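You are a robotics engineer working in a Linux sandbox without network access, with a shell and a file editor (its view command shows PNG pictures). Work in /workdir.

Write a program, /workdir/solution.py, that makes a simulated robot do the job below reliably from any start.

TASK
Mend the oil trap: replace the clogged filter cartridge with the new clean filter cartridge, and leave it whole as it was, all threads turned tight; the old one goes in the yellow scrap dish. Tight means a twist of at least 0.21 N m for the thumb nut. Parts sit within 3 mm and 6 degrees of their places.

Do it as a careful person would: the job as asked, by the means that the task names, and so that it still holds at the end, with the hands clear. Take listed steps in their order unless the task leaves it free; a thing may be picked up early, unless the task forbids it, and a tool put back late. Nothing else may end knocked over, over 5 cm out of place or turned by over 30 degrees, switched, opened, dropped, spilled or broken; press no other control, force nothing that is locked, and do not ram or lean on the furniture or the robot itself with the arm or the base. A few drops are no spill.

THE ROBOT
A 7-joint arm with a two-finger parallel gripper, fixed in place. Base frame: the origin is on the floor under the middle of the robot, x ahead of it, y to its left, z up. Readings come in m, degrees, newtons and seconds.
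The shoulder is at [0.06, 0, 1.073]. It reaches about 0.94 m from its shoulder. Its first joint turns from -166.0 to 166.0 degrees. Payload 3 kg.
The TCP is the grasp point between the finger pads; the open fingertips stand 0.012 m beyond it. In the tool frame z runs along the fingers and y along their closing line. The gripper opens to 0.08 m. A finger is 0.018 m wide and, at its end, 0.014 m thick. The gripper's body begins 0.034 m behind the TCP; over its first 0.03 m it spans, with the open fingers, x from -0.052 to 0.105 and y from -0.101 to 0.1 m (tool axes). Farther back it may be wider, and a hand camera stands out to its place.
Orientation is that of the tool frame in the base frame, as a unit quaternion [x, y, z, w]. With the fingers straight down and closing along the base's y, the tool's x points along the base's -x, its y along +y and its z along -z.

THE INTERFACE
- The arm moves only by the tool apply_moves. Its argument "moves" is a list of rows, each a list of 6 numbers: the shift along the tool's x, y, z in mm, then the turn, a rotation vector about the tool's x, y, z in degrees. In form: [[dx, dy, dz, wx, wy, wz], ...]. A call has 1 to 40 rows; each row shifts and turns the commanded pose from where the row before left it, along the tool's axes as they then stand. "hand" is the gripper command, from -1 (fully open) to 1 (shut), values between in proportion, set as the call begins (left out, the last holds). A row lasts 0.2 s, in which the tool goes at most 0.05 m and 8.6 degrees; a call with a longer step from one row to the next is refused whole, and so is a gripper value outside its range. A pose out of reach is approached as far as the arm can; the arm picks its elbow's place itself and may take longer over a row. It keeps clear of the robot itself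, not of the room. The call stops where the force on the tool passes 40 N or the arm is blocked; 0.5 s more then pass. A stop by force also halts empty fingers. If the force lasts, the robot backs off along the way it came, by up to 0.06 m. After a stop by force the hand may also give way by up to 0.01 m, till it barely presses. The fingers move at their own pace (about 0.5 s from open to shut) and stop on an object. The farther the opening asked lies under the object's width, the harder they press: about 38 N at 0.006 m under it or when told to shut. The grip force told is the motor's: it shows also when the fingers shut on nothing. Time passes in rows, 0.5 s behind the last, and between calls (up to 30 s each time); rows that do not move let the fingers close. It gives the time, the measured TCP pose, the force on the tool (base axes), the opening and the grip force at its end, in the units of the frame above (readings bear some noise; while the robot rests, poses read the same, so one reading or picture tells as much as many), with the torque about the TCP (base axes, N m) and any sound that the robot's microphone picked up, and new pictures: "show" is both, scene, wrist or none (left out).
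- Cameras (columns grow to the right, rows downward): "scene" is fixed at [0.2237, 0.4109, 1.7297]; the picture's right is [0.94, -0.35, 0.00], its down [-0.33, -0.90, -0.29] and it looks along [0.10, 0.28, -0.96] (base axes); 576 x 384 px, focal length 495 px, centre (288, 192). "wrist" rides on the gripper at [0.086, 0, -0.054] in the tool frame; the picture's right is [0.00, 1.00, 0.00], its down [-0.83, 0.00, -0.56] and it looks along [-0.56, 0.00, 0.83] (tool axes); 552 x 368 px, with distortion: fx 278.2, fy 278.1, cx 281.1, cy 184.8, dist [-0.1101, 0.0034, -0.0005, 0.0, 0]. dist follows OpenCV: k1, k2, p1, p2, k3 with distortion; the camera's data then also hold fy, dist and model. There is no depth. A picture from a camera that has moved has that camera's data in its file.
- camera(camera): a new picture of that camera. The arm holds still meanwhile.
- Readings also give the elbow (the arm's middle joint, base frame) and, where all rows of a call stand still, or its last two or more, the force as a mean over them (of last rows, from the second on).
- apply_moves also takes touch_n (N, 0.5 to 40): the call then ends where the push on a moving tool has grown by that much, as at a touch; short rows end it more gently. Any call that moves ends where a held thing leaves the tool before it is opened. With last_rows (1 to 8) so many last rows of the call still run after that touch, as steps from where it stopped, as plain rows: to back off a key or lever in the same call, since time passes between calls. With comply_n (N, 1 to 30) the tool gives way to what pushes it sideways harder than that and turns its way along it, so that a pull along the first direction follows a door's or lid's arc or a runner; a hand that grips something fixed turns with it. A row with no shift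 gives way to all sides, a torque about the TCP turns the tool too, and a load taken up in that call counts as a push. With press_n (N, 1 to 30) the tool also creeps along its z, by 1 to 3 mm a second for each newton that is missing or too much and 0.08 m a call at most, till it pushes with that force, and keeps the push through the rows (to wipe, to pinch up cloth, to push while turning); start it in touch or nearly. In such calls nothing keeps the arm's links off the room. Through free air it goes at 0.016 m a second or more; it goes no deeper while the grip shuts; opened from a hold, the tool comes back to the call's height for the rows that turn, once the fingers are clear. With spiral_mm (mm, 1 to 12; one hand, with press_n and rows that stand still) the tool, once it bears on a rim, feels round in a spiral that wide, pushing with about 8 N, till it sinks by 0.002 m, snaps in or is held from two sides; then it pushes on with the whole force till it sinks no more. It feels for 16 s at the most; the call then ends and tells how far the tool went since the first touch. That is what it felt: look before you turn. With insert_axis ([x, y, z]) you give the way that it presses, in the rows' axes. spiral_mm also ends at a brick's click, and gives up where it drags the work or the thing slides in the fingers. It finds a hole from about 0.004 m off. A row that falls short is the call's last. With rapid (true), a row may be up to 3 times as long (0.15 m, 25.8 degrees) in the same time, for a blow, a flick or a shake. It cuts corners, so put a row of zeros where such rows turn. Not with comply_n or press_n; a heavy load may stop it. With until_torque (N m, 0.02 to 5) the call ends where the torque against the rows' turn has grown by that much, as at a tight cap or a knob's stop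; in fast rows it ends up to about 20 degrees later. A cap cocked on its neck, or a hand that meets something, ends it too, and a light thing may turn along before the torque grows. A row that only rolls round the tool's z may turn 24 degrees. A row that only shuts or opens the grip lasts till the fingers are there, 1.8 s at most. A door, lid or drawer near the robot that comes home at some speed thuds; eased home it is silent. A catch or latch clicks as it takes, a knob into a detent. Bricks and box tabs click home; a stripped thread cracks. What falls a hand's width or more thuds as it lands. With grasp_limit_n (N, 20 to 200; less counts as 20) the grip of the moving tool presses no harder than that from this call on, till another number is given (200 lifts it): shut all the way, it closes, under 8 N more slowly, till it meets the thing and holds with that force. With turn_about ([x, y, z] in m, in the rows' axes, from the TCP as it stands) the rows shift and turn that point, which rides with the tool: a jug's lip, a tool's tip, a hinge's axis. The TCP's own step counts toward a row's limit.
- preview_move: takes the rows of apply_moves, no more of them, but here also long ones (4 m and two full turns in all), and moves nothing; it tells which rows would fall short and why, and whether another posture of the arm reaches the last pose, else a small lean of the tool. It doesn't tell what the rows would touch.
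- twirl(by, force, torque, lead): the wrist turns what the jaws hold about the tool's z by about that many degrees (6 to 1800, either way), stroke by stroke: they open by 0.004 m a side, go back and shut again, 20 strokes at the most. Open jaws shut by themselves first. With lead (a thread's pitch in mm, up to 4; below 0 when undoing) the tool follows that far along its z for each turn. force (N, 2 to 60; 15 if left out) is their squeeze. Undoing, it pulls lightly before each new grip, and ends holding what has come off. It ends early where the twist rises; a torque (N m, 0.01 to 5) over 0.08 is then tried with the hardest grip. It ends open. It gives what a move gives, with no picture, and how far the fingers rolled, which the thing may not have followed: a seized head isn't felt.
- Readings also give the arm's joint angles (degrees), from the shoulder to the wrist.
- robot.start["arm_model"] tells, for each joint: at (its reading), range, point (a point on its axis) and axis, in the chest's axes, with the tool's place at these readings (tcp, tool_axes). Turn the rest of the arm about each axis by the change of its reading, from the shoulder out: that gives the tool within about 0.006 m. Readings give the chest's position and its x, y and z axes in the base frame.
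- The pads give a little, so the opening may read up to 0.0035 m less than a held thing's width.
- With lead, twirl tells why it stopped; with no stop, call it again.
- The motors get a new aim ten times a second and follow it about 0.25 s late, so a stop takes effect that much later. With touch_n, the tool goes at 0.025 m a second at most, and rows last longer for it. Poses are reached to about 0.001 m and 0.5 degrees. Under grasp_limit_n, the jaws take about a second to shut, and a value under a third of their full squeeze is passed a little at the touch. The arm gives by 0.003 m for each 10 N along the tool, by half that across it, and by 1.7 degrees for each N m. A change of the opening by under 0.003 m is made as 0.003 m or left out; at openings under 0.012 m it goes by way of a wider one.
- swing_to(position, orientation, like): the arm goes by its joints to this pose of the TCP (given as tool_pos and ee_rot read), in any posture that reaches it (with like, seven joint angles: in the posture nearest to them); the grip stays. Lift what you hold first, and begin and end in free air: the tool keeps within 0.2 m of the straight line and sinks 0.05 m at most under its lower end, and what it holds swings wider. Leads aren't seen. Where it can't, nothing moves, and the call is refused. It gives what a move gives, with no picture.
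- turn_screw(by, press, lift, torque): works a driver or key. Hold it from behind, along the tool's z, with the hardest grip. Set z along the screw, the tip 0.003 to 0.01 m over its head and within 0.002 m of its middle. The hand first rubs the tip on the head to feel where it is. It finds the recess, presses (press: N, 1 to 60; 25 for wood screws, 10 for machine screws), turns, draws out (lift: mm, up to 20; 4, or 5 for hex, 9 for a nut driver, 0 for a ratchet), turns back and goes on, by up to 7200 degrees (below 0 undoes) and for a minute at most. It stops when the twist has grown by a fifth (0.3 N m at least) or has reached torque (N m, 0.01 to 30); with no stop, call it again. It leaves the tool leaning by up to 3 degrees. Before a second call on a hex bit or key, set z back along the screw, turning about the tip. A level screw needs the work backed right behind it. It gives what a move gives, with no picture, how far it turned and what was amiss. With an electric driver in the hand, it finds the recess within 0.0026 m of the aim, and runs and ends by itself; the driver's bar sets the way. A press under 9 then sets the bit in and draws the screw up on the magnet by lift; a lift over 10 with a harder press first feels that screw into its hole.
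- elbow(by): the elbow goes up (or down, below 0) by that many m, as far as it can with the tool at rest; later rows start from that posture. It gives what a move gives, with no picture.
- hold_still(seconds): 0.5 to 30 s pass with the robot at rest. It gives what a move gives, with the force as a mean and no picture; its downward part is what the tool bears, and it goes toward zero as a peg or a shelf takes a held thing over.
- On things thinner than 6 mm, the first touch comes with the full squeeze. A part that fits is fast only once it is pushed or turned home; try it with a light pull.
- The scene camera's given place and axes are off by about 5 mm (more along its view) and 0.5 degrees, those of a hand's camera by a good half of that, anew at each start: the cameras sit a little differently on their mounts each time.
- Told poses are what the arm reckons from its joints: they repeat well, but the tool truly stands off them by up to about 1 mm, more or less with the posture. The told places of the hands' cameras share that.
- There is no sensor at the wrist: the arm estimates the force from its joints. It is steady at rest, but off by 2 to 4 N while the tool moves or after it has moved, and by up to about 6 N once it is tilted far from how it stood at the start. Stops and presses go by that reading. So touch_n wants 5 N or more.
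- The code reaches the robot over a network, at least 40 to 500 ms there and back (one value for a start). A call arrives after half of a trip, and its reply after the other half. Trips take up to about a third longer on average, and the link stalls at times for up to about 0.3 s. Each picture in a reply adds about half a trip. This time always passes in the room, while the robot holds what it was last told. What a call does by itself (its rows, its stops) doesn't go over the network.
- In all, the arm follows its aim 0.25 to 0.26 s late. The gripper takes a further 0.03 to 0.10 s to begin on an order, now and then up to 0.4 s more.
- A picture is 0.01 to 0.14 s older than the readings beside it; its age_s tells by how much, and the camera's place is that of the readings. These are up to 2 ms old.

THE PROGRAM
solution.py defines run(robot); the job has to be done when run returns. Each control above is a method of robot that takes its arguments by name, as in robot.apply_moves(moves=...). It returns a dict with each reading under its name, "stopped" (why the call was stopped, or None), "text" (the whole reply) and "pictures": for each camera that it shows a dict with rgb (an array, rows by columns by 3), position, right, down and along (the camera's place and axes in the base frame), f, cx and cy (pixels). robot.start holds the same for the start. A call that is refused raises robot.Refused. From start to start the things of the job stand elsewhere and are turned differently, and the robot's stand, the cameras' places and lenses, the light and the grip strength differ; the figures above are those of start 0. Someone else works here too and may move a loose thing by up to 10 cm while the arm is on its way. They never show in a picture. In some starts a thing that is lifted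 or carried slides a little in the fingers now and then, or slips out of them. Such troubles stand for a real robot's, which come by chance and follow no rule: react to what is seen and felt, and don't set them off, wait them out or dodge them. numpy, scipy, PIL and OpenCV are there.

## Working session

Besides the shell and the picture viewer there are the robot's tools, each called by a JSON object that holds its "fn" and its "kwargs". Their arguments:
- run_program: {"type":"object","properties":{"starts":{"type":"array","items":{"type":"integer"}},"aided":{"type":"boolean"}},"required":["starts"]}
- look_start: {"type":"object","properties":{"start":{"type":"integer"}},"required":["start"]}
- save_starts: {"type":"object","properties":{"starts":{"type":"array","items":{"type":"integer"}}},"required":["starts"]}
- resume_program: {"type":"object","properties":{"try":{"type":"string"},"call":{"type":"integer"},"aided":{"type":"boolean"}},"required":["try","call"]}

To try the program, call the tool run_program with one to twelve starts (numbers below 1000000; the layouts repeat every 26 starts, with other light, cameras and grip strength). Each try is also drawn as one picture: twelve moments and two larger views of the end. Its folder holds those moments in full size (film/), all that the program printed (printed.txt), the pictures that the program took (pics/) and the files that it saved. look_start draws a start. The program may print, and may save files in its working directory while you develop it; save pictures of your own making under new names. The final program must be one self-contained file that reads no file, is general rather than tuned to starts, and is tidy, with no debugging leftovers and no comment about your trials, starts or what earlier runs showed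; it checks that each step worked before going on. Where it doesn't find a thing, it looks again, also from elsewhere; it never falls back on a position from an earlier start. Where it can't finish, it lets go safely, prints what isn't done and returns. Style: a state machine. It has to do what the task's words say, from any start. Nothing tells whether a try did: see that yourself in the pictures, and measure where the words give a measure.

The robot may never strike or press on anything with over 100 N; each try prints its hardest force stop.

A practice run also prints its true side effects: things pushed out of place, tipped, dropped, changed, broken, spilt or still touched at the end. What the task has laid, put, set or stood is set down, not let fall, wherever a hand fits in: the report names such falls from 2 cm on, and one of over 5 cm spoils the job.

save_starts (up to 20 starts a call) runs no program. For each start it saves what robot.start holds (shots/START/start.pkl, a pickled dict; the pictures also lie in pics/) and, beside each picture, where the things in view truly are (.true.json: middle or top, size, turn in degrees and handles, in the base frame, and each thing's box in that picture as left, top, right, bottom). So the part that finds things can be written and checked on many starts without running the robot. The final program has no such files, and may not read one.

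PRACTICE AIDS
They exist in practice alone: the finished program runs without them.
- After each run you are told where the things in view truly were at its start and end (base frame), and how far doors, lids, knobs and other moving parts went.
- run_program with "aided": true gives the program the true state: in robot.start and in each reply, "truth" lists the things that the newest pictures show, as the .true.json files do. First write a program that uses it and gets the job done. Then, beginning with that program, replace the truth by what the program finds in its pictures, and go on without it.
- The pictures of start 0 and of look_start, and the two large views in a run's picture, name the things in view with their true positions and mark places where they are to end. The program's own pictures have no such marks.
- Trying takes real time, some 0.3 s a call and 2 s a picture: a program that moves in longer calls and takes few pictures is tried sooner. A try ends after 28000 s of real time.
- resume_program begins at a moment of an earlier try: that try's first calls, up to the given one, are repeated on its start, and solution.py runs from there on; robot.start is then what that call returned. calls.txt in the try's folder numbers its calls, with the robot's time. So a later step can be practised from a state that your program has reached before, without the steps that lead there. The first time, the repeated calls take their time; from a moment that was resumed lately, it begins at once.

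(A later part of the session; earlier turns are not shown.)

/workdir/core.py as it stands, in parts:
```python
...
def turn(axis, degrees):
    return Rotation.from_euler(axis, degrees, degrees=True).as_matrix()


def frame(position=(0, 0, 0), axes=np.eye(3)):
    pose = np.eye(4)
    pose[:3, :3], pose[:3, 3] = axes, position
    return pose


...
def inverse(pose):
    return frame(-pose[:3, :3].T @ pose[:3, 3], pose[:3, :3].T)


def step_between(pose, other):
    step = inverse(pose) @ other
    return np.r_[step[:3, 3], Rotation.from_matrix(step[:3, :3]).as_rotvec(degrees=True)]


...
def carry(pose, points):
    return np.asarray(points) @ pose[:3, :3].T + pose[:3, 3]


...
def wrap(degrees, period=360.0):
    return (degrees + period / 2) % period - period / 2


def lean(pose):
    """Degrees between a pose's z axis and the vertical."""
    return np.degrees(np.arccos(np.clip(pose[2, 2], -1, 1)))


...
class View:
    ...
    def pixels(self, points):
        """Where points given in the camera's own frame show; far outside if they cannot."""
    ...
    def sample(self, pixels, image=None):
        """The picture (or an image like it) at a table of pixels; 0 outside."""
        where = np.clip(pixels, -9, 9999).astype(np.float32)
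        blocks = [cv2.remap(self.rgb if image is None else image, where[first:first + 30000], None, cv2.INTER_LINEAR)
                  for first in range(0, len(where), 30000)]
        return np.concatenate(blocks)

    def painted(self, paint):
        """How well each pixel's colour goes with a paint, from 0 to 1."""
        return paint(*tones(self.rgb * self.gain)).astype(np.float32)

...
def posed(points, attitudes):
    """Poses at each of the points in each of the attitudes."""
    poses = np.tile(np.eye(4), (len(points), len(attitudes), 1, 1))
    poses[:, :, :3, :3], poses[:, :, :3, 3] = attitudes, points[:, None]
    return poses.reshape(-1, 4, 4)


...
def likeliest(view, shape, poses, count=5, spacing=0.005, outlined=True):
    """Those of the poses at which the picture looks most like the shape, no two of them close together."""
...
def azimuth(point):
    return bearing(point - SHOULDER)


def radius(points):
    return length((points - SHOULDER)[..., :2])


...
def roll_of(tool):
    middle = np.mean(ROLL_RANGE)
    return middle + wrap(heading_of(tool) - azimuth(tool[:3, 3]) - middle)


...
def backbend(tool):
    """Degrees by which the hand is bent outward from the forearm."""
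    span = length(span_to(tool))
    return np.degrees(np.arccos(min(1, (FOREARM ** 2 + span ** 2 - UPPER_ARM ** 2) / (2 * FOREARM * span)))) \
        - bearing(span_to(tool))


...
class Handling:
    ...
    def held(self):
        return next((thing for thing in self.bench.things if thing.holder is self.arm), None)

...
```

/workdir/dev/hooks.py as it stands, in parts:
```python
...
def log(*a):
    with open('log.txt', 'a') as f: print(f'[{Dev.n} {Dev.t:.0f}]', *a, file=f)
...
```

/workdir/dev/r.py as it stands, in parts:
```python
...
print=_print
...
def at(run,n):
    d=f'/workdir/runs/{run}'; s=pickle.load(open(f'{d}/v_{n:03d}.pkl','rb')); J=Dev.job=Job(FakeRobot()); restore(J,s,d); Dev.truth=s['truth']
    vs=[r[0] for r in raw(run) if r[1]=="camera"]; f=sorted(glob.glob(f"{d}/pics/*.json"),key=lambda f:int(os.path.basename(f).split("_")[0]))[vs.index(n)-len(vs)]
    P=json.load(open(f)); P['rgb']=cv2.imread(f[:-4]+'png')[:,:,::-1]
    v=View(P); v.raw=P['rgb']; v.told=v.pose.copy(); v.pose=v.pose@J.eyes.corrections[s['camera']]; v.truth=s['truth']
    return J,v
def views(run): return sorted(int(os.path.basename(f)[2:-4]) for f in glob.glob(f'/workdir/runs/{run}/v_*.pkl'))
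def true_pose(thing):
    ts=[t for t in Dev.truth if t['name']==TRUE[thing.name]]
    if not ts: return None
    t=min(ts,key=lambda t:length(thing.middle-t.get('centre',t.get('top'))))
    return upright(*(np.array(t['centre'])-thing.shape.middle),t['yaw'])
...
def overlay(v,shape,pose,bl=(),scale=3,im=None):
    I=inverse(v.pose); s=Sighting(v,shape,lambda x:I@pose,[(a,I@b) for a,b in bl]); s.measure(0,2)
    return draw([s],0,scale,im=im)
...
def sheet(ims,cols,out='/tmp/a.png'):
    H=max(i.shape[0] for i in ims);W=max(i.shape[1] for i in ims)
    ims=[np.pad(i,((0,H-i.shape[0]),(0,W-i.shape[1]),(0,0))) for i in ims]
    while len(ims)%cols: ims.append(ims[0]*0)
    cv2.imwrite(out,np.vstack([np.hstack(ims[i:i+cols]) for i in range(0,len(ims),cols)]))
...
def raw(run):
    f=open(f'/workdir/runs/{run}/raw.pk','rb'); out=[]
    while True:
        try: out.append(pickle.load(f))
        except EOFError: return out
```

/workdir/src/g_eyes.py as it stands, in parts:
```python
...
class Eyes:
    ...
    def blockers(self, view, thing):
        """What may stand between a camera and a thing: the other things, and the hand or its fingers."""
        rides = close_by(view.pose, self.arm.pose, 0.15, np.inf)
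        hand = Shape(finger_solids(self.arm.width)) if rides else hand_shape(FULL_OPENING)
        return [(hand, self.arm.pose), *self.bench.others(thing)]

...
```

```bash
cd /workdir && W=190 dev/lg 049_start318 150 260 | head -120
```

```text
[152 326] clasp bowl w 0.0571 err [1.2 0.3 0. ] tool-err [-1. -0.8 0. ] local [ 0.6 0.1 49.3]
[155 332] see_held bowl None [] err [1.3 0.9 0.1] tilt 0.2/0 tool-err [-1.5 -0.6 -0.1] local [ 0.6 0.1 49.3]
[157 341] lower bowl above 0.0 err [0.2 1. 0. ] tilt 0.1/0 tool-err [-0.9 0.4 0. ] local [ 0.6 0.1 49.3]
[160 344] spot bowl 0.99 [0.99] err [ 0.2 1.2 -0. ]
[160 344] let_go bowl err [ 0.2 1.2 -0. ]
[160 344] ===== SCRAP_CLOGGED
[163 349] spot oil trap 1.14 [1.14] err [-0.4 0.6 -0.5] dyaw 0.7
[166 356] clasp clogged cartridge w 0.0376 err [0.6 0.6 0. ] tool-err [-0.9 -0.1 0. ] local [-0.1 0.1 40.7]
[169 364] !! TRUE clogged cartridge in hand [-20.5 16. 146.8 87.3] [0.282, 0.614, 0.747] 90 57.0
[170 366] !! TRUE clogged cartridge in hand [-23.2 15. 146.8 87.3] [0.284, 0.616, 0.747] 90 58.0
[171 366] PRINT DROPPED clogged cartridge over [-172. -8. 165.] -> [-174. 23. 19.] tilt 90
[172 367] !! TRUE clogged cartridge in hand [-28.8 22.7 145.6 89.9] [0.286, 0.62, 0.747] 90 59.0
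[172 367] PRINT Trying to put the clogged cartridge in the scrap dish: let go.
[172 367] ===== RECOVER
[173 369] !! TRUE clogged cartridge at rest [-7.4 35.9 -6. 90. ] [0.286, 0.62, 0.747] 90 59.0
[176 371] spot clogged cartridge 1.02 [0.0, 0.32, 1.02] err [-0.4 0.4 -0.1] tilt 90.0/90
[176 371] seek clogged cartridge err [-0.4 0.4 -0.1] tilt 90.0/90
[177 374] ===== SCRAP_CLOGGED
[180 378] spot clogged cartridge 1.04 [1.04] err [ 0.1 0.4 -0.1] tilt 90.0/90
[184 390] !! TRUE clogged cartridge at rest [ 21.9 -14.4 -0.9 -0. ] [0.309, 0.608, 0.746] 90 60.0
[185 395] !! TRUE clogged cartridge at rest [-4.2 -0.4 -0.9 0. ] [0.309, 0.608, 0.746] 90 60.0
[187 396] spot clogged cartridge 1.04 [0.68, 1.04] err [0.5 0.5 0.9] tilt 90.0/90
[190 400] spot clogged cartridge 1.14 [1.14] err [0.3 0.4 0.9] tilt 90.0/90
[193 408] spot clogged cartridge 1.02 [1.02] err [ 0.4 -0.1 0.9] tilt 90.0/90
[194 410] clasp clogged cartridge w 0.0362 err [ 0.8 -0.3 0.9] tilt 90.0/90 tool-err [ 0.9 -0.1 -0.9] local [-32.2 -0.2 5.6]
[196 420] see_held clogged cartridge None [1.16, 1.16] err [0.9 0.6 0.3] tilt 90.0/90 tool-err [-1. 0.3 -0.3] local [-32.8 -0.3 5.9]
[198 429] lower clogged cartridge above 0.0 err [ 0.3 -0.1 0.9] tilt 89.9/90 tool-err [-0.2 -0.2 -0.9] local [-32.8 -0.3 5.9]
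[201 432] spot clogged cartridge 1.22 [1.22] err [0.2 0.4 0.9] tilt 90.0/90
[201 432] let_go clogged cartridge err [0.2 0.4 0.9] tilt 90.0/90
[204 436] spot clogged cartridge 1.26 [1.26] err [0. 0.1 0.9] tilt 90.0/90
[208 445] PRINT Trying to put the clogged cartridge in the scrap dish: something is in the way of the hand.
[208 445] ===== RECOVER
[212 461] ===== SCRAP_CLOGGED
[215 465] spot clogged cartridge 1.27 [1.27] err [-0.2 0.2 0.9] tilt 90.0/90
[219 474] PRINT Trying to put the clogged cartridge in the scrap dish: something is in the way of the hand.
[219 474] ===== RECOVER
[223 489] ===== SCRAP_CLOGGED
[226 494] spot clogged cartridge 1.28 [1.28] err [-0. 0.2 0.9] tilt 90.0/90
[230 503] PRINT Trying to put the clogged cartridge in the scrap dish: something is in the way of the hand.
[230 503] ===== RECOVER
[234 518] ===== SCRAP_CLOGGED
[237 522] spot clogged cartridge 1.25 [1.25] err [-0.1 0.3 0.9] tilt 90.0/90
[239 528] PRINT Trying to put the clogged cartridge in the scrap dish: something is in the way of the hand.
[239 528] ===== GIVE_UP
[241 538] PRINT Not done: put the clogged cartridge in the scrap dish; fit the clean cartridge; fit the bowl; fit the clamp bar; screw on the nuts; tighten the thumb nuts; put the trap back;
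[241 538] PRINT calls 241 sim 538s real 786s cpu 44s
```

```bash
cd /workdir && W=250 dev/lg 049_start318 196 212 all
```

```text
[196 420] see_held clogged cartridge None [1.16, 1.16] err [0.9 0.6 0.3] tilt 90.0/90 tool-err [-1. 0.3 -0.3] local [-32.8 -0.3 5.9]
[197 421] . apply 1 [ 0.8 0.2 -0. 0. -0.1 0.4] {} -> [176.5 420.5 891.8] F [-1.0, 0.4, -0.5] w 0.0362
[198 429] . apply 36 [ 0.5 0.3 148.2 -0. -0. -0. ] {'touch_n': 7} -> [176.7 420.1 752.8] F [-0.2, 1.2, 2.1] w 0.0362 ["stopped in row 33: the force on the tool changed by as much as was asked; the commanded pose now lies on the row's line, as far alo
[198 429] lower clogged cartridge above 0.0 err [ 0.3 -0.1 0.9] tilt 89.9/90 tool-err [-0.2 -0.2 -0.9] local [-32.8 -0.3 5.9]
[199 430] . apply 1 [0. 0. 0. 0. 0. 0.] {'hand': -0.3, gl: 200} -> [176.7 420.1 752.8] F [-0.1, 1.1, 2.3] w 0.0522
[200 432] . apply 7 [ -0.2 -0.3 -127.3 0. 0. 0. ] {} -> [176.8 420. 879.6] F [-1.6, 0.4, 0.4] w 0.0522
[201 432] spot clogged cartridge 1.22 [1.22] err [0.2 0.4 0.9] tilt 90.0/90
[201 432] let_go clogged cartridge err [0.2 0.4 0.9] tilt 90.0/90
[202 434] . apply 1 [0. 0. 0. 0. 0. 0.] {'hand': -0.3, gl: 200} -> [176.9 420. 879.6] F [-1.6, 0.5, 0.7] w 0.0522
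[203 436] . apply 4 [ 0.8 0.3 -3.1 -0.3 -27.9 -0.6] {} -> [175.2 419.7 883.2] F [0.3, 0.5, 0.4] w 0.0522
[204 436] spot clogged cartridge 1.26 [1.26] err [0. 0.1 0.9] tilt 90.0/90
[205 437] . apply 1 [ 0.1 -0.2 -0.1 0.1 0. 0.1] {} -> [175.2 419.6 883. ] F [0.4, -0.5, 0.8] w 0.0522
[206 443] . apply 28 [ 62.8 0. 118.3 -0.1 -0.1 -0.1] {'touch_n': 11} -> [176.1 420.5 791.6] F [-0.2, 0.3, 2.1] w 0.0522 ["out of reach, approached as far as the arm can: row 19 (row 19: the arm would meet the robot's body; short by 0.003 m and 0.0 de
[207 444] . apply 10 [20.9 -0.6 37. -0.1 -0.1 -0.2] {'touch_n': 11} -> [176. 420.3 790.7] F [0.9, 0.3, 1.2] w 0.0522 ["out of reach, approached as far as the arm can: row 1 (row 1: the arm would meet the robot's body; short by 0.004 m and 0.0 degrees
[208 445] . apply 10 [20.3 -0.5 36.3 -0.1 -0.1 -0.2] {'touch_n': 11} -> [176. 420.2 788.4] F [0.4, -0.1, 0.0] w 0.0522 ["out of reach, approached as far as the arm can: row 2 (row 2: the arm would meet the robot's body; short by 0.005 m and 0.0 degre
[208 445] PRINT Trying to put the clogged cartridge in the scrap dish: something is in the way of the hand.
[208 445] ===== RECOVER
[209 454] . apply 40 [ -93.4 -0.1 -176.3 0. 0. 0. ] {'touch_n': 22} -> [174.3 419.1 986.8] F [-1.3, 1.8, -1.6] w 0.0522
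[210 456] . apply 6 [-11.7 -0. -22. -0. -0. -0. ] {'touch_n': 22} -> [ 174. 419.6 1012.3] F [-0.7, -1.8, -2.0] w 0.0522
[211 460] . swing 0 {'position': [0.3, 0.46, 1.07], 'orientation': [-0.51, 0.83, 0.13, 0.21], 'like': [62.8, -8.0, 0.0, 128.0, 0.0, 60.0, -0.0]} -> [ 298.3 462.6 1073. ] F [-1.7, 0.7, 0.5] w 0.0522
[212 461] . apply 2 [0. 0. 0. 0. 0. 0.] {'touch_n': 22} -> [ 298.1 462.6 1073.1] F [-1.8, 0.6, 0.5] w 0.0522
[212 461] ===== SCRAP_CLOGGED
```

```bash
cd /workdir && cat > /tmp/body.py <<'E'
exec(open('/workdir/dev/r.py').read())
import re
pts=[];bad=[]
for d in sorted(glob.glob('/workdir/runs/*/raw.pk')):
    run=d.split('/')[-2]
    try: R=raw(run)
    except Exception as e: continue
    for n,name,kw,o in R:
        if 'tool_pos' not in o: continue
        T=frame(o['tool_pos'],Rotation.from_quat(o['ee_rot']).as_matrix()); w=carry(T,[0,0,-0.207])
        rec=(run,n,radius(T[:3,3]),radius(w),T[2,3],azimuth(T[:3,3]),roll_of(T),180-lean(T),o['elbow'])
        if "robot's body" in o['text'] or 'meet' in o['text']: bad.append(rec+(re.findall(r'would meet[^;]*',o['text'])[:1],))
        elif T[2,3]<0.85: pts.append(rec)
    raw.cache_clear()
for b in bad[:40]: print(b[0],b[1],np.round(b[2:8],3),b[8],b[9])
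print()
pts.sort(key=lambda r:r[3]); seen=set()
for b in pts:
    if b[0] in seen: continue
    seen.add(b[0]); print(b[0],b[1],np.round(b[2:8],3),b[8])
    if len(seen)>14: break
E
python3 /tmp/body.py; ls runs/049_start318 | head -5; ls runs/049_start318/film
```

```text
023_start18 4 [  0.52   0.52   1.01  96.16 -89.74   0.23] [-0.2401, 0.1151, 1.1301] ["would meet the robot's body"]
023_start18 5 [  0.52   0.52   1.01  96.2  -89.77   0.26] [-0.241, 0.1139, 1.13] ["would meet the robot's body"]
023_start18 8 [  0.52   0.52   1.01  96.2  -89.77   0.26] [-0.241, 0.1139, 1.13] ["would meet the robot's body"]
023_start18 9 [  0.52   0.52   1.01  96.2  -89.77   0.26] [-0.241, 0.1139, 1.13] ["would meet the robot's body"]
023_start18 12 [  0.52   0.52   1.01  96.2  -89.77   0.26] [-0.241, 0.1139, 1.13] ["would meet the robot's body"]
023_start18 13 [  0.52   0.52   1.01  96.2  -89.77   0.26] [-0.241, 0.1139, 1.13] ["would meet the robot's body"]
023_start18 16 [  0.52   0.52   1.01  96.2  -89.77   0.26] [-0.241, 0.1139, 1.13] ["would meet the robot's body"]
023_start18 17 [  0.52   0.52   1.01  96.2  -89.77   0.26] [-0.241, 0.1139, 1.13] ["would meet the robot's body"]
023_start18 20 [  0.52   0.52   1.01  96.2  -89.77   0.26] [-0.241, 0.1139, 1.13] ["would meet the robot's body"]
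023_start18 21 [  0.52   0.52   1.01  96.2  -89.77   0.26] [-0.241, 0.1139, 1.13] ["would meet the robot's body"]
024_start18 6 [  0.52   0.52   1.01  96.19 -89.77   0.26] [-0.241, 0.1149, 1.129] ["would meet the robot's body"]
024_start18 7 [  0.52   0.52   1.01  96.19 -89.88   0.16] [-0.2411, 0.1141, 1.129] ["would meet the robot's body"]
024_start18 14 [  0.52   0.52   1.01  96.19 -89.88   0.16] [-0.2411, 0.1141, 1.129] ["would meet the robot's body"]
024_start18 15 [  0.52   0.52   1.01  96.19 -89.88   0.16] [-0.2411, 0.1141, 1.129] ["would meet the robot's body"]
024_start18 22 [  0.52   0.52   1.01  96.19 -89.88   0.16] [-0.2411, 0.1141, 1.129] ["would meet the robot's body"]
024_start18 23 [  0.52   0.52   1.01  96.19 -89.88   0.16] [-0.2411, 0.1141, 1.129] ["would meet the robot's body"]
033_start69 3 [  0.49   0.49   1.03 120.86 -73.58   0.26] [0.064, 0.0529, 1.3951] ["would meet the robot's body"]
033_start69 4 [  0.49   0.49   1.03 120.97 -73.17   0.26] [0.064, 0.0529, 1.3951] ["would meet the robot's body"]
033_start69 18 [  0.19   0.19   1.03  74.25 -46.13   0.32] [-0.2341, -0.129, 1.134] ["would meet the robot's body"]
033_start69 19 [  0.19   0.19   1.03  74.2  -46.07   0.32] [-0.2339, -0.1289, 1.135] ["would meet the robot's body"]
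033_start69 26 [  0.19   0.19   1.03  74.22 -45.98   0.26] [-0.2331, -0.13, 1.133] ["would meet the robot's body"]
033_start69 27 [  0.19   0.19   1.03  74.21 -45.97   0.23] [-0.2331, -0.13, 1.1351] ["would meet the robot's body"]
033_start69 34 [  0.19   0.19   1.03  74.33 -45.98   0.23] [-0.2331, -0.1309, 1.1351] ["would meet the robot's body"]
033_start69 35 [  0.19   0.19   1.03  74.29 -45.94   0.26] [-0.233, -0.1299, 1.1357] ["would meet the robot's body"]
033_start69 42 [  0.19   0.19   1.03  74.09 -45.96   0.23] [-0.2321, -0.131, 1.137] ["would meet the robot's body"]
033_start69 43 [  0.19   0.19   1.03  74.11 -45.98   0.12] [-0.232, -0.131, 1.1379] ["would meet the robot's body"]
033_start69 50 [  0.19   0.19   1.03  73.85 -45.25   0.23] [-0.2302, -0.1339, 1.141] ["would meet the robot's body"]
033_start69 51 [  0.19   0.19   1.03  73.92 -45.79   0.26] [-0.2321, -0.131, 1.1381] ["would meet the robot's body"]
041_start48 23 [  0.57   0.47   0.88  74.3  -35.14  41.11] [-0.0331, 0.2051, 1.31] ["would meet the robot's body"]
041_start48 24 [  0.57   0.47   0.88  74.29 -35.13  41.11] [-0.0351, 0.206, 1.308] ["would meet the robot's body"]
041_start48 25 [  0.57   0.47   0.88  74.3  -35.14  41.11] [-0.0339, 0.2061, 1.3079] ["would meet the robot's body"]
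041_start69 3 [  0.49   0.49   1.04 120.83 -73.44   0.23] [0.066, 0.0539, 1.3951] ["would meet the robot's body"]
041_start69 4 [  0.49   0.49   1.04 120.96 -73.57   0.12] [0.066, 0.0539, 1.3951] ["would meet the robot's body"]
049_start318 206 [  0.44   0.4    0.79  74.56 -59.18  27.9 ] [-0.0321, 0.193, 1.3199] ["would meet the robot's body"]
049_start318 207 [  0.44   0.4    0.79  74.57 -59.19  27.9 ] [-0.0318, 0.193, 1.3191] ["would meet the robot's body"]
049_start318 208 [  0.44   0.4    0.79  74.57 -59.18  27.9 ] [-0.033, 0.1951, 1.318] ["would meet the robot's body"]
049_start318 217 [  0.44   0.4    0.79  74.61 -58.87  27.79] [-0.031, 0.191, 1.3221] ["would meet the robot's body"]
049_start318 218 [  0.44   0.4    0.79  74.61 -58.86  27.79] [-0.032, 0.1931, 1.3199] ["would meet the robot's body"]
049_start318 219 [  0.44   0.4    0.79  74.63 -58.89  27.79] [-0.0331, 0.1941, 1.3179] ["would meet the robot's body"]
049_start318 228 [  0.43   0.4    0.79  74.71 -59.21  27.9 ] [-0.031, 0.1931, 1.3199] ["would meet the robot's body"]

049_start318 240 [  0.43   0.39   0.82  74.63 -58.4   27.82] [-0.0309, 0.166, 1.339]
049_start315 133 [  0.42   0.41   0.73  68.96 111.48   6.43] [0.223, 0.1641, 1.3042]
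041_start29 223 [  0.41   0.41   0.73  72.69 107.31   0.16] [0.207, 0.1741, 1.307]
033_start47 112 [ 0.42  0.42  0.74 64.07 34.85  0.69] [0.1858, 0.172, 1.3212]
033_start29 119 [  0.42   0.43   0.73  68.7  111.53   0.34] [0.194, 0.18, 1.3101]
039_start29 202 [ 0.43  0.43  0.74 66.87 39.8   0.16] [0.205, 0.1669, 1.3141]
023_start22 21 [ 0.57  0.44  0.82 74.28 -5.12 40.36] [0.087, 0.2409, 1.2911]
048_start307 175 [ 0.46  0.47  0.77 79.3  -4.82  0.94] [0.1149, 0.193, 1.3303]
049_start320 110 [  0.47   0.47   0.74  65.42 164.89   0.  ] [0.2339, 0.1601, 1.2979]
021_start8 114 [  0.47   0.47   0.74  65.54 165.03   0.12] [0.2731, 0.1339, 1.2822]
049_start313 250 [ 0.48  0.47  0.74 23.31 45.24  0.12] [0.279, 0.0661, 1.3059]
024_start12 126 [  0.47   0.48   0.74  26.71 165.11   0.36] [0.301, 0.008, 1.2931]
024_start6 113 [  0.48   0.48   0.74  63.48 165.04   0.7 ] [0.251, 0.151, 1.2908]
021_start3 243 [  0.49   0.49   0.74  78.19 104.79   0.36] [0.2031, 0.201, 1.288]
033_start46 229 [ 0.5   0.5   0.74 77.35 35.08  0.12] [0.182, 0.2088, 1.293]
calls.txt
film
film.png
log.txt
mat.pkl
00_0s.png
01_23s.png
02_49s.png
03_76s.png
04_103s.png
05_136s.png
06_182s.png
07_232s.png
08_290s.png
09_366s.png
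10_430s.png
11_538s.png
```

```bash
cd /workdir && grep -h "slipped out" runs/0{2,3,4}*/log.txt | grep -v "^$" | sed -e 's/.*PRINT //' | sort | uniq -c; for f in runs/0{2,3,4}*/log.txt; do grep -l "slipped out" $f; done | tr '\n' ' '; ls -d runs/0{2,3,4}*/ | wc -l
```

```text
      1 Trying to take off the thumb nuts: the second thumb nut has slipped out of the fingers.
runs/033_start31/log.txt 93
```

```bash
cd /workdir && for r in 049_start315 049_start316 049_start319 049_start320 049_start322 049_start314; do echo == $r; grep PRINT runs/$r/log.txt | cut -c1-170 | head -12; done
```

```text
== 049_start315
[117 243] PRINT DROPPED clamp bar over [ -0.  -0. 146.] -> [ -0.   1. 102.] tilt 7
[118 244] PRINT Trying to take off the clamp bar: let go.
[193 383] PRINT DROPPED bowl over [ 22. 129. 173.] -> [128. 200.  33.] tilt 180
[194 384] PRINT Trying to fit the bowl: let go.
[225 451] PRINT Trying to fit the bowl: something is in the way of the hand.
[230 460] PRINT Trying to fit the bowl: something is in the way of the hand.
[235 470] PRINT Trying to fit the bowl: something is in the way of the hand.
[240 480] PRINT Trying to fit the bowl: something is in the way of the hand.
[249 502] PRINT Not done: fit the bowl; fit the clamp bar; screw on the thumb nuts; tighten the thumb nuts; put the trap back; check the work.
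[249 502] PRINT calls 249 sim 502s real 822s cpu 43s
== 049_start316
[154 302] PRINT DROPPED clamp bar over [-133.  -14.  147.] -> [-139.  -33.   16.] tilt 15
[155 303] PRINT Trying to take off the clamp bar: let go.
[171 327] PRINT DROPPED bowl over [-26.  20. 173.] -> [-69.  82.  33.] tilt 180
[172 328] PRINT Trying to take off the bowl: let go.
[222 419] PRINT Trying to fit the bowl: something is in the way of the hand.
[227 428] PRINT Trying to fit the bowl: something is in the way of the hand.
[232 437] PRINT Trying to fit the bowl: something is in the way of the hand.
[237 446] PRINT Trying to fit the bowl: something is in the way of the hand.
[242 455] PRINT Trying to fit the bowl: something is in the way of the hand.
[251 476] PRINT Not done: fit the bowl; fit the clamp bar; screw on the thumb nuts; tighten the thumb nuts; put the trap back; check the work.
[251 476] PRINT calls 251 sim 476s real 836s cpu 38s
== 049_start319
[22 50] PRINT DROPPED clean cartridge over [166.  29. 165.] -> [151.  67.  19.] tilt 90
[23 51] PRINT Trying to stand the clean cartridge within reach: let go.
[30 60] PRINT Trying to stand the clean cartridge within reach: the hand cannot get at the clean cartridge.
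[31 61] PRINT Trying to stand the clean cartridge within reach: the hand cannot get at the clean cartridge.
[32 62] PRINT Trying to stand the clean cartridge within reach: the hand cannot get at the clean cartridge.
[33 63] PRINT Trying to stand the clean cartridge within reach: the hand cannot get at the clean cartridge.
[35 65] PRINT Not done: stand the clean cartridge within reach; bring the trap within reach; take off the thumb nuts; take off the clamp bar; take off the bowl; put the c
[35 65] PRINT calls 35 sim 65s real 96s cpu 16s
== 049_start320
[152 340] PRINT DROPPED clogged cartridge over [ -1.   1. 166.] -> [-1.  1. 61.] tilt 4
[153 342] PRINT Trying to put the clogged cartridge in the scrap dish: let go.
[182 397] PRINT DROPPED clean cartridge over [ -4. -12. 165.] -> [-85. -76.  18.] tilt 90
[183 399] PRINT Trying to fit the clean cartridge: let go.
[189 409] PRINT Trying to fit the clean cartridge: the hand cannot get at the clean cartridge.
[190 410] PRINT Trying to fit the clean cartridge: the hand cannot get at the clean cartridge.
[191 412] PRINT Trying to fit the clean cartridge: the hand cannot get at the clean cartridge.
[192 414] PRINT Trying to fit the clean cartridge: the hand cannot get at the clean cartridge.
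[194 417] PRINT Not done: fit the clean cartridge; fit the bowl; fit the clamp bar; screw on the thumb nuts; tighten the thumb nuts; put the trap back; check the work.
[194 417] PRINT calls 194 sim 417s real 712s cpu 38s
== 049_start322
[119 234] PRINT DROPPED second thumb nut over [ 55.  -0. 148.] -> [-312. -121.    7.] tilt 0 [ 57.  -0. 120.] tilt 0
[120 235] PRINT Trying to take off the thumb nuts: let go.
[136 255] PRINT Trying to take off the thumb nuts: the second thumb nut does not turn.
[211 394] PRINT DROPPED clean cartridge over [-23.  15. 166.] -> [-89.  71.  25.] tilt 180
[212 395] PRINT Trying to fit the clean cartridge: let go.
[267 482] PRINT Trying to fit the clamp bar: the clamp bar cannot be lined up with its place.
[277 491] PRINT Trying to fit the clamp bar: the clamp bar cannot be lined up with its place.
[286 498] PRINT Trying to fit the clamp bar: the clamp bar cannot be lined up with its place.
[295 506] PRINT Trying to fit the clamp bar: the clamp bar cannot be lined up with its place.
[304 514] PRINT Trying to fit the clamp bar: the clamp bar cannot be lined up with its place.
[313 540] PRINT Not done: fit the clamp bar; screw on the thumb nuts; tighten the thumb nuts; put the trap back; check the work.
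[313 540] PRINT calls 313 sim 540s real 909s cpu 59s
== 049_start314
[23 54] PRINT DROPPED clean cartridge over [162.  18. 166.] -> [ -61. -282. -709.] tilt 90
[24 56] PRINT Trying to stand the clean cartridge within reach: let go.
[46 99] PRINT Trying to stand the clean cartridge within reach: the clean cartridge is not to be found.
[188 385] PRINT Trying to put the clogged cartridge in the scrap dish: the arm did not get where it was sent (stopped in row 2: the held thing left the tool; the commande
[203 406] PRINT DROPPED clogged cartridge over [-114.   74.  164.] -> [-100.   32.   28.] tilt 62
[204 407] PRINT Trying to put the clogged cartridge in the scrap dish: let go.
[212 419] PRINT Trying to put the clogged cartridge in the scrap dish: the hand cannot get at the clogged cartridge.
[213 421] PRINT Trying to put the clogged cartridge in the scrap dish: the hand cannot get at the clogged cartridge.
[214 422] PRINT Trying to put the clogged cartridge in the scrap dish: the hand cannot get at the clogged cartridge.
[216 425] PRINT Not done: put the clogged cartridge in the scrap dish; fit the clean cartridge; fit the bowl; fit the clamp bar; screw on the thumb nuts; tighten the thum
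[216 425] PRINT calls 216 sim 425s real 650s cpu 48s
```

```bash
cd /workdir && grep -H "held thing left" runs/0{2,3,4}*/log.txt | grep PRINT | sed -e 's/runs.//' -e 's/.log.txt//' -e 's/: the arm did not.*//' | cut -c1-140; cat dev/slides.py | head -30
```

```text
021_start3:[217 390] PRINT Trying to fit the clamp bar
033_start18:[199 397] PRINT Trying to fit the bowl
033_start39:[199 379] PRINT Trying to fit the clamp bar
033_start45:[133 326] PRINT Trying to take off the clamp bar
041_start24:[165 360] PRINT Trying to fit the clean cartridge
041_start33:[197 454] PRINT Trying to fit the bowl
042_start33:[224 530] PRINT Trying to fit the bowl
048_start300:[177 345] PRINT Trying to fit the clean cartridge
048_start300:[225 427] PRINT Trying to fit the clamp bar
048_start307:[56 112] PRINT Trying to take off the thumb nuts
049_start312:[34 81] PRINT Trying to stand the clean cartridge within reach
049_start314:[188 385] PRINT Trying to put the clogged cartridge in the scrap dish
"true changes of the in-hand pose, from raw.pk of aided runs"
import sys,glob,os,pickle,numpy as np
from scipy.spatial.transform import Rotation as R
np.set_printoptions(precision=1,suppress=True,linewidth=200)
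def raw(d):
    f=open(d+'/raw.pk','rb')
    while True:
        try: yield pickle.load(f)
        except EOFError: return
W={'thumb nut':.028,'clamp bar':.0253,'trap bowl':.057,'clean filter cartridge':.0373,'clogged filter cartridge':.0373}
for d in sorted(glob.glob('/workdir/runs/*')):
    if not os.path.exists(d+'/raw.pk') or os.path.basename(d)[:3]<sys.argv[1] or os.path.basename(d)[:3] in('046','047'): continue
    last=None
    for n,name,kw,o in raw(d):
        if 'tool_pos' not in o or 'truth' not in o: continue
        M=R.from_quat(o['ee_rot']).as_matrix(); cur=None
        for t in o['truth']:
            if t['name'] in W and abs(o['width']-W[t['name']])<.003 and o['grip_force']>5:
                l=M.T@(np.array(t['centre'])-o['tool_pos'])
                if abs(l[1])<.004 and abs(l[0])<.03 and -.01<l[2]<.045: cur=(t['name'],l*1e3,t.get('tilt',0),np.degrees(np.arccos(-M[2,2])),o['tool_pos'][2])
        if cur and last and cur[0]==last[0] and 'touch_n' not in kw and 'press_n' not in kw and name=='apply_moves':
            dl=cur[1]-last[1]; dt=cur[2]-last[2]
            if np.linalg.norm(dl)>2.0 or abs(dt)>=3 and abs(cur[3]-last[3])<2: print(os.path.basename(d),n,cur[0][:12],'d',dl,'tilt',last[2],'->',cur[2],'tool lean %.0f->%.0f'%(last[3],cur[3]),'local',cur[1],'z %.3f->%.3f'%(last[4],cur[4]))
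        if last and not cur and 'held thing left' in o['text']: print(os.path.basename(d),n,last[0][:12],'LEFT')
        last=cur
```

```bash
cd /workdir && cat > solution.py <<'E'
import numpy as np
def run(robot):
    def show(o): print(o['tool_pos'], o['elbow'], o['joint angles'], o['stopped'], [l[:200] for l in o['text'].split('\n') if 'reach' in l or 'elbow' in l])
    show(robot.start)
    rows=[[2.0,0,3.7,0,0,0]]*8
    print(robot.preview_move(moves=rows)['text'][:600])
    show(robot.elbow(by=0.1))
    print(robot.preview_move(moves=rows)['text'][:600])
    show(robot.apply_moves(moves=rows,touch_n=11))
    show(robot.apply_moves(moves=[[-2.0*8,0,-3.7*8,0,0,0]]*3))
    show(robot.apply_moves(moves=rows*3,touch_n=11))
E
grep -n "^208\|^ *208" runs/049_start318/calls.txt | cut -c1-150; head -3 runs/049_start318/calls.txt | cut -c1-200
```

```text
208:208 444.9 s apply_moves
1 1.2 s hold_still
2 1.4 s camera
3 12.1 s apply_moves
```

{"fn": "resume_program", "kwargs": {"try": "049_start318", "call": 208, "aided": true}}

```text
start 318: the program ran to its end; ended at 455 s after 6 calls; force stops 0; side effects: none; picture: runs/051_start318/film.png
truly, at the start (base frame, m): oil trap base middle [0.455, 0.636, 0.787], turned 13.0 degrees; clean filter cartridge middle [0.465, 0.477, 0.753], turned 121.0 degrees; trap bowl middle [0.455, 0.636, 0.788], turned 13.0 degrees; clamp bar middle [0.455, 0.636, 0.827], turned 13.0 degrees; thumb nut middle [0.4, 0.623, 0.84], turned 13.0 degrees; thumb nut middle [0.51, 0.648, 0.84], turned 13.0 degrees; clogged filter cartridge middle [0.455, 0.636, 0.78], turned 13.0 degrees; yellow scrap dish top [0.195, 0.552, 0.732], turned -101.0 degrees; parts board middle [0.344, 0.551, 0.727], turned 5.0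 degrees
truly, at the end (base frame, m): oil trap base middle [0.457, 0.635, 0.787], turned 14.0 degrees; clean filter cartridge middle [0.465, 0.477, 0.753], turned 121.0 degrees; trap bowl middle [0.354, 0.512, 0.761], turned 16.0 degrees; clamp bar middle [0.515, 0.362, 0.726], turned 0.0 degrees; thumb nut middle [0.295, 0.655, 0.735], turned 135.0 degrees; thumb nut middle [0.275, 0.433, 0.735], turned -95.0 degrees; clogged filter cartridge middle [0.184, 0.422, 0.746], turned -75.0 degrees; yellow scrap dish top [0.195, 0.552, 0.732], turned -101.0 degrees; scrap dish middle [0.195, 0.552, 0.74], turned -101.0 degrees; parts board middle [0.344, 0.552, 0.727], turned 5.0 degrees; purple face towel middle [-0.126, 0.65, 0.743], its own corners [[-0.204, 0.578, 0.728], [-0.047, 0.572, 0.739], [-0.055, 0.714, 0.753], [-0.182, 0.666, 0.763]], 29% lying open; white towel dish middle [-0.125, 0.65, 0.74], turned 0.0 degrees
[0.1761, 0.4203, 0.7886] [-0.0329, 0.1951, 1.318] [133.7, 31.5, -54.9, 149.7, -48.1, 1.0, 118.2] None ['elbow: [-0.0329, 0.1951, 1.318]', "out of reach, approached as far as the arm can: row 2 (row 2: the arm would meet the robot's body; short by 0.005 m and 0.0 degrees)"]
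would fall short: row 2, 3, 4, 5, 6, 7, 8 (row 2: the arm would meet the robot's body; short by 0.004 m and 0.0 degrees; another posture of the arm reaches the last pose)
[0.1761, 0.4203, 0.7886] [-0.0329, 0.1951, 1.318] [133.7, 31.5, -54.9, 149.7, -48.1, 1.0, 118.2] None ['elbow: [-0.0329, 0.1951, 1.318]', 'out of reach, approached as far as the arm can: row 1']
would fall short: row 2, 3, 4, 5, 6, 7, 8 (row 2: the arm would meet the robot's body; short by 0.004 m and 0.0 degrees; another posture of the arm reaches the last pose)
[0.1761, 0.4203, 0.7867] [-0.0339, 0.197, 1.316] [133.6, 31.9, -54.7, 149.6, -48.1, 0.7, 118.3] None ['elbow: [-0.0339, 0.197, 1.316]', "out of reach, approached as far as the arm can: row 2 (row 2: the arm would meet the robot's body; short by 0.004 m and 0.0 degrees)"]
[0.1762, 0.42, 0.8877] [0.0782, 0.0811, 1.3892] [150.4, 0.1, -73.8, 151.8, -61.7, 27.5, 116.8] None ['elbow: [0.0782, 0.0811, 1.3892]']
[0.1759, 0.42, 0.7914] [-0.0309, 0.1929, 1.3201] [133.9, 30.8, -55.3, 149.8, -48.6, 1.6, 118.2] None ['elbow: [-0.0309, 0.1929, 1.3201]', "out of reach, approached as far as the arm can: row 24 (row 24: the arm would meet the robot's body; short by 0.004 m and 0.0 degrees)"]
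```

```bash
cd /workdir && cat > /tmp/body.py <<'E'
exec(open('/workdir/dev/r.py').read())
import re
pts=[]
for d in sorted(glob.glob('/workdir/runs/*/raw.pk')):
    run=d.split('/')[-2]
    if run<'024': continue
    try: R=raw(run)
    except Exception as e: continue
    best=None
    for n,name,kw,o in R:
        if 'tool_pos' not in o: continue
        T=frame(o['tool_pos'],Rotation.from_quat(o['ee_rot']).as_matrix()); w=carry(T,[0,0,-0.207])
        if lean(T)>170: continue
        e=np.array(o['elbow']); sw=wrap(azimuth(e)-azimuth(w))
        rec=(backbend(T),run,n,np.round([radius(T[:3,3]),T[2,3],azimuth(T[:3,3]),roll_of(T),180-lean(T),sw],2),o['joint angles'][5],'reach' in o['text'],'body' in o['text'])
        if best is None or rec[0]>best[0]: best=rec
    if best: pts.append(best)
    raw.cache_clear()
for b in sorted(pts,key=lambda b:-b[0])[:22]: print('%.1f'%b[0],*b[1:])
E
python3 /tmp/body.py; W=200 dev/lg 041_start48 18 50 | head -30
```

```text
8.7 048_start308 25 [  0.62   0.77  60.99  25.02  40.15 -22.33] -20.9 False False
4.9 041_start48 32 [ 0.63  0.77 60.2  29.73 41.15 -5.48] 8.9 False False
-2.5 049_start312 31 [ 0.66  0.75 83.69  6.01 28.07 -4.38] -9.5 False False
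-9.7 049_start318 230 [  0.44   0.79  74.7  -59.09  27.89  28.61] 1.0 True True
-10.9 041_start234 14 [  0.59   0.88  97.98 -18.76  27.93  16.4 ] -1.2 False False
-13.4 042_start33 222 [  0.6    0.76  76.56 -46.21  28.06  19.97] 1.7 False False
-14.8 044_start33 223 [  0.6    0.76  76.97 -47.26  27.88  18.66] 3.1 False False
-17.1 041_start30 23 [  0.61   0.77  84.35  35.05  20.17 -12.91] 5.1 False False
-18.9 024_start11 26 [ 0.78  0.77 38.58 15.39 30.19 -5.26] 6.8 False False
-22.6 033_start45 22 [ 0.76  0.77 49.48 24.96 28.2  -7.33] 10.6 False False
-25.0 048_start305 25 [  0.7    0.77  77.26 -44.97  28.62  15.02] 12.9 False False
-25.3 049_start315 213 [  0.65   0.78  52.64  44.68  20.48 -18.32] 13.9 False False
-27.6 049_start316 23 [ 0.7   0.77 57.22 35.09 19.96 -6.89] 15.6 False False
-27.7 041_start28 22 [  0.72   0.77  54.56  44.9   28.02 -13.22] 15.8 False False
-29.5 041_start33 24 [  0.68   0.77  76.92 -44.41  19.4    6.01] 18.2 False False
-30.0 049_start323 16 [  0.87   0.79  41.84 154.89  39.93  -5.68] 25.2 False False
-31.8 024_start0 32 [  0.73   0.75  52.78  51.95  28.14 -13.26] 19.9 False False
-35.6 049_start314 24 [  0.75   0.91  55.51  38.55  29.94 -11.79] 23.8 False False
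-36.1 048_start302 212 [  0.71   0.75  60.53  61.77  30.04 -17.81] 24.2 False False
-42.3 043_start25 294 [  0.59   0.76  88.34 -88.09  28.02  16.42] 31.1 False False
-43.9 045_start24 189 [  0.67   0.75  93.56 -78.84  28.03   1.52] 37.3 False False
-45.6 049_start319 16 [ 0.84  0.77 56.15 -5.16 20.24 -0.37] 33.9 False False
[18 49] clasp clean cartridge w 0.0379 err [-0.1 0.1 -0. ] tool-err [ 0. 0.2 -0. ] local [26.2 0. 29.8]
[21 58] see_held clean cartridge True [1.09, 1.1] err [ 0.9 1. -0. ] tilt 1.5/0 tool-err [-1. 0.2 0.8] local [25.7 -0.2 29.9]
[25 65] lower clean cartridge above 113.6 err [ 0.9 0.8 -0.4] tilt 0.3/1 tool-err [-0.6 0. 1.1] local [25.7 -0.2 29.9]
[25 65] PRINT Trying to stand the clean cartridge within reach: the clean cartridge does not come to rest at its place.
[25 65] ===== RECOVER
[28 79] ===== READY_CARTRIDGE
[30 84] see_held clean cartridge True [1.07, 1.07] err [-0.2 1. -0.3] tilt 0.2/1 tool-err [-0.6 0.2 0.9] local [25.7 0.2 29.5]
[32 94] lower clean cartridge above 0.5 err [-0.4 0.7 0.5] tilt 0.3/1 tool-err [-0.9 0.4 0.1] local [25.7 0.2 29.5]
[35 98] spot clean cartridge 1.52 [1.52] err [-0.4 0.7 0. ]
[35 98] let_go clean cartridge err [-0.4 0.7 0. ]
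[35 98] ===== BRING_TRAP_NEAR
[35 98] ===== UNDO_NUTS
[38 105] spot oil trap 0.95 [0.95] err [-0.6 -0.6 -0.5] dyaw -0.6
[45 116] gauge first nut height 0.00 err [ 0. -0.3 0.5] yaw -5.0
```

```bash
cd /workdir && W=200 dev/lg 049_start322 246 267; cat > /tmp/t.py <<'E'
exec(open('/workdir/dev/r.py').read())
print([n for n in views('049_start322') if 245<n<268])
ims=[]
for n in [n for n in views('049_start322') if 250<n<263]:
    J,v=at('049_start322',n); b=J.bench.bar
    ims.append(overlay(v,BAR,true_pose(b),J.eyes.blockers(v,b),scale=1))
sheet(ims,2)
E
python3 /tmp/t.py
```

```text
[247 454] see_held bowl None [] err [-0.7 1.2 0.6] tilt 0.3/0 tool-err [-1.4 0.3 -0.6] local [ 0.1 -0.2 48.5]
[247 454] spot oil trap 1.14 [1.14] err [-0. 0.7 -0.5] dyaw 0.3
[249 457] lower bowl above 0.2 err [-0. 1.6 0.2] tilt 0.4/0 tool-err [-1.6 -0.5 -0.2] local [ 0.1 -0.2 48.5]
[252 460] spot oil trap 1.18 [1.18] err [ 0.1 0.9 -0.5] dyaw 0.4
[252 460] see_seated bowl True [1.42] err [0.1 1.9 0. ]
[252 460] let_go bowl err [0.1 1.9 0. ]
[252 460] ===== FIT_BAR
[255 464] spot clamp bar 1.03 [1.03] err [-1.3 0.9 -0. ] dyaw 0.0
[257 471] !! TRUE clamp bar at rest [ 9.3 -30.9 0. 0. ] [-0.055, 0.661, 0.734] 0 105.0
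[258 471] spot clamp bar 0.00 [0.43, 0.58, 0.5] err [-9.3 30.9 -0. ] dyaw 0.0
[259 473] clasp clamp bar w 0.0251 err [-8.7 30.8 0. ] dyaw 0.0 tool-err [-32. 0.4 0. ] local [-0.7 -0. 15.2]
[260 477] !! TRUE clamp bar in hand [31.6 -0.3 0.4 -0.2] [0.256, 0.658, 0.874] 0 69.0
[261 477] see_held clamp bar None [0.43, 0.43, 0.44] err [11.2 29.6 0.5] tilt 0.2/0 dyaw -0.3 tool-err [-31.6 0.3 -0.4] local [-0.7 -0. 15.2]
[261 477] spot oil trap 1.05 [0.7, 1.05] err [-4.2 -9.8 -0.5] dyaw 0.6
[262 479] !! TRUE oil trap at rest [ 4.2 9.8 0.5 -0. ] [0.267, 0.686, 0.787] 0 68.0
[263 479] see_held clamp bar None [0.44, 0.44, 0.49] err [11.4 29.8 -0.8] tilt 0.1/0 dyaw -0.4 tool-err [-31.9 0.3 0.8] local [-0.7 -0. 15.2]
[263 479] spot oil trap 0.91 [0.43, 0.75, 0.91] err [12.1 34.1 -0.5] dyaw 0.4
[264 481] !! TRUE oil trap at rest [-12.1 -34.1 0.5 0. ] [0.267, 0.686, 0.787] 0 68.0
[265 481] see_held clamp bar None [0.43, 0.43, 0.5] err [11.2 29.4 -0.5] tilt 0.2/0 dyaw -0.7 tool-err [-31.5 0.5 0.4] local [-0.7 -0. 15.2]
[265 481] spot oil trap 1.03 [0.46, 1.03] err [ 6.4 18.6 -0.5] dyaw 0.5
[266 482] !! TRUE oil trap at rest [ -6.4 -18.6 0.5 0. ] [0.267, 0.686, 0.787] 0 68.0
[266 482] !! TRUE bowl at rest [ -6.4 -19.6 -0. -0. ] [0.267, 0.685, 0.788] 0 58.0
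[267 482] see_held clamp bar None [0.42, 0.43, 0.49] err [11.2 29.4 -0.3] tilt 0.1/0 dyaw -0.7 tool-err [-31.5 0.5 0.3] local [-0.7 -0. 15.2]
[267 482] spot oil trap 1.12 [0.52, 1.12] err [ 0.1 2.7 -0.5] dyaw 0.5
[267 482] PRINT Trying to fit the clamp bar: the clamp bar cannot be lined up with its place.
[267 482] ===== RECOVER
[247, 252, 255, 258, 261, 263, 265, 267]
```

View /tmp/a.png

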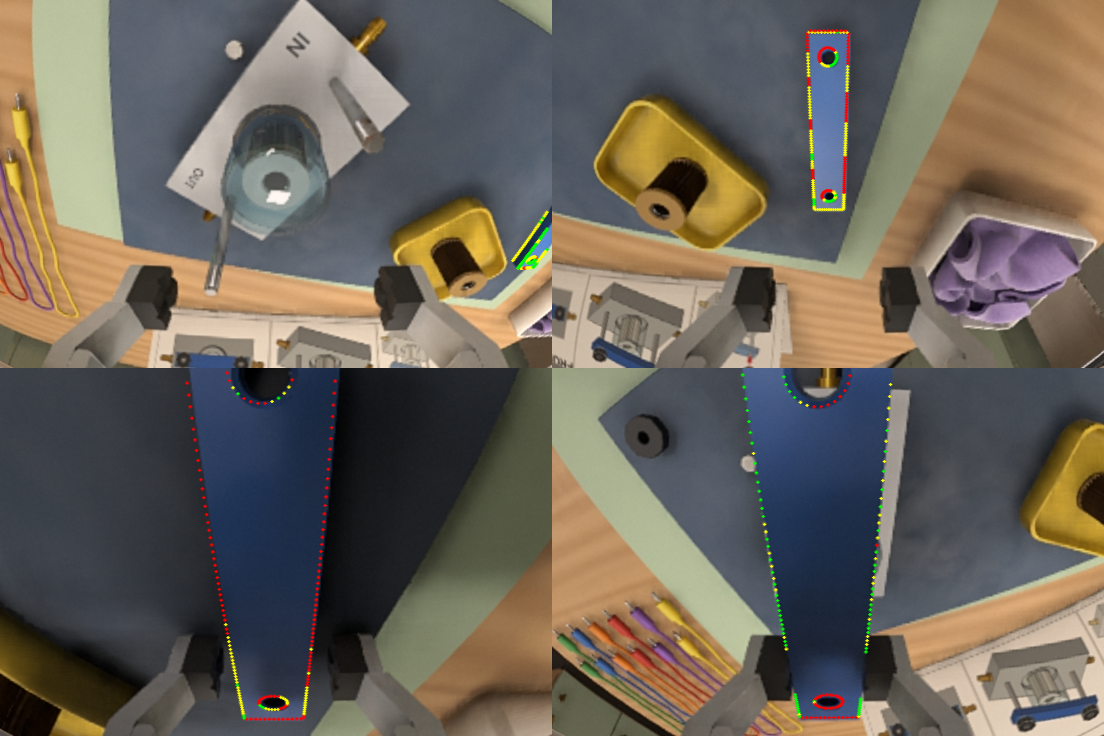

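```bash
cd /workdir && python3 - <<'E'
import glob,re,collections
low=collections.defaultdict(list); held=collections.defaultdict(list)
for f in sorted(glob.glob('runs/04[189]*/log.txt')):
    L=[l for l in open(f) if '  .' not in l[:16] and '!!' not in l]
    for a,b in zip(L,L[1:]):
        m=re.match(r'\[(\d+) \d+\] spot (.*?) (\d\.\d\d) \[(.*?)\]',a); n=re.match(r'\[(\d+) \d+\] clasp (.*?) w',b)
        if m and n and m[2]==n[2] and int(n[1])-int(m[1])==1: low[m[2].split()[-1]].append(max(map(float,m[4].split(','))))
    for a in L:
        m=re.match(r'\[(\d+) \d+\] see_held (.*?) (None|True|False) \[(.+?)\]',a)
        if m: held[m[2].split()[-1]].append(max(map(float,m[4].split(','))))
for d in (low,held):
    for k,v in d.items(): v.sort(); print(k,len(v),v[:14],v[len(v)//2])
E
cat > /tmp/t.py <<'E'
exec(open('/workdir/dev/r.py').read())
for n in (258,261,263):
    J,v=at('049_start322',n); b=J.bench.bar; T=true_pose(b)
    print(n,J.eyes.best(v,b,[T],(0.001,0.001,0.001,0.3,0.3,1))[0])
E
python3 /tmp/t.py
```

```text
258 0.842650056271282
261 0.8958630057021209
263 0.8967600274729575Traceback (most recent call last):
  File "<stdin>", line 10, in <module>
ValueError: could not convert string to float: '] err [-0.2 -0.5 -0.3'
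```

```bash
cd /workdir && cat > dev/sup.py <<'E'
import glob,re,collections,sys
low=collections.defaultdict(list); held=collections.defaultdict(list)
for f in sorted(glob.glob('runs/'+sys.argv[1]+'*/log.txt')):
    L=[l for l in open(f) if '  .' not in l[:16] and '!!' not in l]
    for a,b in zip(L,L[1:]):
        m=re.match(r'\[(\d+) \d+\] spot (.*?) (\d\.\d\d) \[([\d., ]+)\]',a); n=re.match(r'\[(\d+) \d+\] clasp (.*?) w',b)
        if m and n and m[2]==n[2] and int(n[1])-int(m[1])==1: low[m[2].split()[-1]].append(max(map(float,m[4].split(','))))
    for a in L:
        m=re.match(r'\[(\d+) \d+\] see_held (.*?) (None|True|False) \[([\d., ]+)\]',a)
        if m: held[m[2].split()[-1]].append(max(map(float,m[4].split(','))))
for d in (low,held):
    for k,v in d.items(): v.sort(); print(k,len(v),v[:14],v[len(v)//2])
E
python3 dev/sup.py '04[189]'
cat > /tmp/t.py <<'E'
exec(open('/workdir/dev/r.py').read())
J,v=at('049_start322',261); b=J.bench.bar; tool=J.arm.pose; thing=b
shifts = product(0.8 * thing.shape.span * np.linspace(-1, 1, 61), [0], np.arange(-0.006, 0.018, 0.001))
askew = posed(np.array(list(shifts)), [turn("y", angle) for angle in range(-24, 25, 2)])
for p in likeliest(v, thing.shape, tool @ askew @ thing.local, 5, 0.002): print(step_between(true_pose(b),p)*ROW_UNITS)
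I=inverse(v.pose); print(v.pixels(carry(I@true_pose(b),BAR.spots)).round().T, v.sample(v.pixels(carry(I@true_pose(b),BAR.spots))[None],v.painted(cobalt)))
E
python3 /tmp/t.py
```

```text
cartridge 56 [0.87, 0.88, 0.89, 0.89, 0.9, 0.9, 0.91, 0.91, 0.92, 0.93, 0.93, 0.94, 0.94, 0.95] 0.98
bar 28 [0.43, 0.58, 0.73, 0.8, 0.83, 0.83, 0.84, 0.85, 0.85, 0.85, 0.86, 0.87, 0.88, 0.89] 0.93
nut 46 [0.59, 0.71, 0.72, 0.74, 0.78, 0.79, 0.79, 0.8, 0.81, 0.82, 0.82, 0.83, 0.84, 0.84] 0.92
cartridge 107 [0.59, 0.93, 0.93, 0.94, 0.96, 0.98, 0.99, 1.0, 1.0, 1.0, 1.01, 1.01, 1.01, 1.01] 1.07
nut 160 [0.58, 0.6, 0.62, 0.65, 0.67, 0.7, 0.72, 0.73, 0.74, 0.75, 0.75, 0.77, 0.79, 0.79] 1.11
bar 105 [0.14, 0.4, 0.43, 0.44, 0.44, 0.44, 0.44, 0.44, 0.44, 0.44, 0.44, 0.45, 0.45, 0.45] 0.9
[60.03 -0.05  3.65  0.2  23.83 -0.2 ]
[61.96 -0.05  2.65  0.2  23.83 -0.2 ]
[83.16 -0.14 -6.28  0.2  23.83 -0.2 ]
[73.52 -0.1  -2.31  0.2  23.83 -0.2 ]
[71.59 -0.09 -1.31  0.2  23.83 -0.2 ]
[[234. 301. 242. 299. 247. 297. 252. 296. 255. 294.]
 [118. 117. 186. 185. 237. 237. 276. 275. 306. 305.]] [[1.   1.   0.82 0.48 0.21 0.24 0.   0.01 1.   1.  ]]
```

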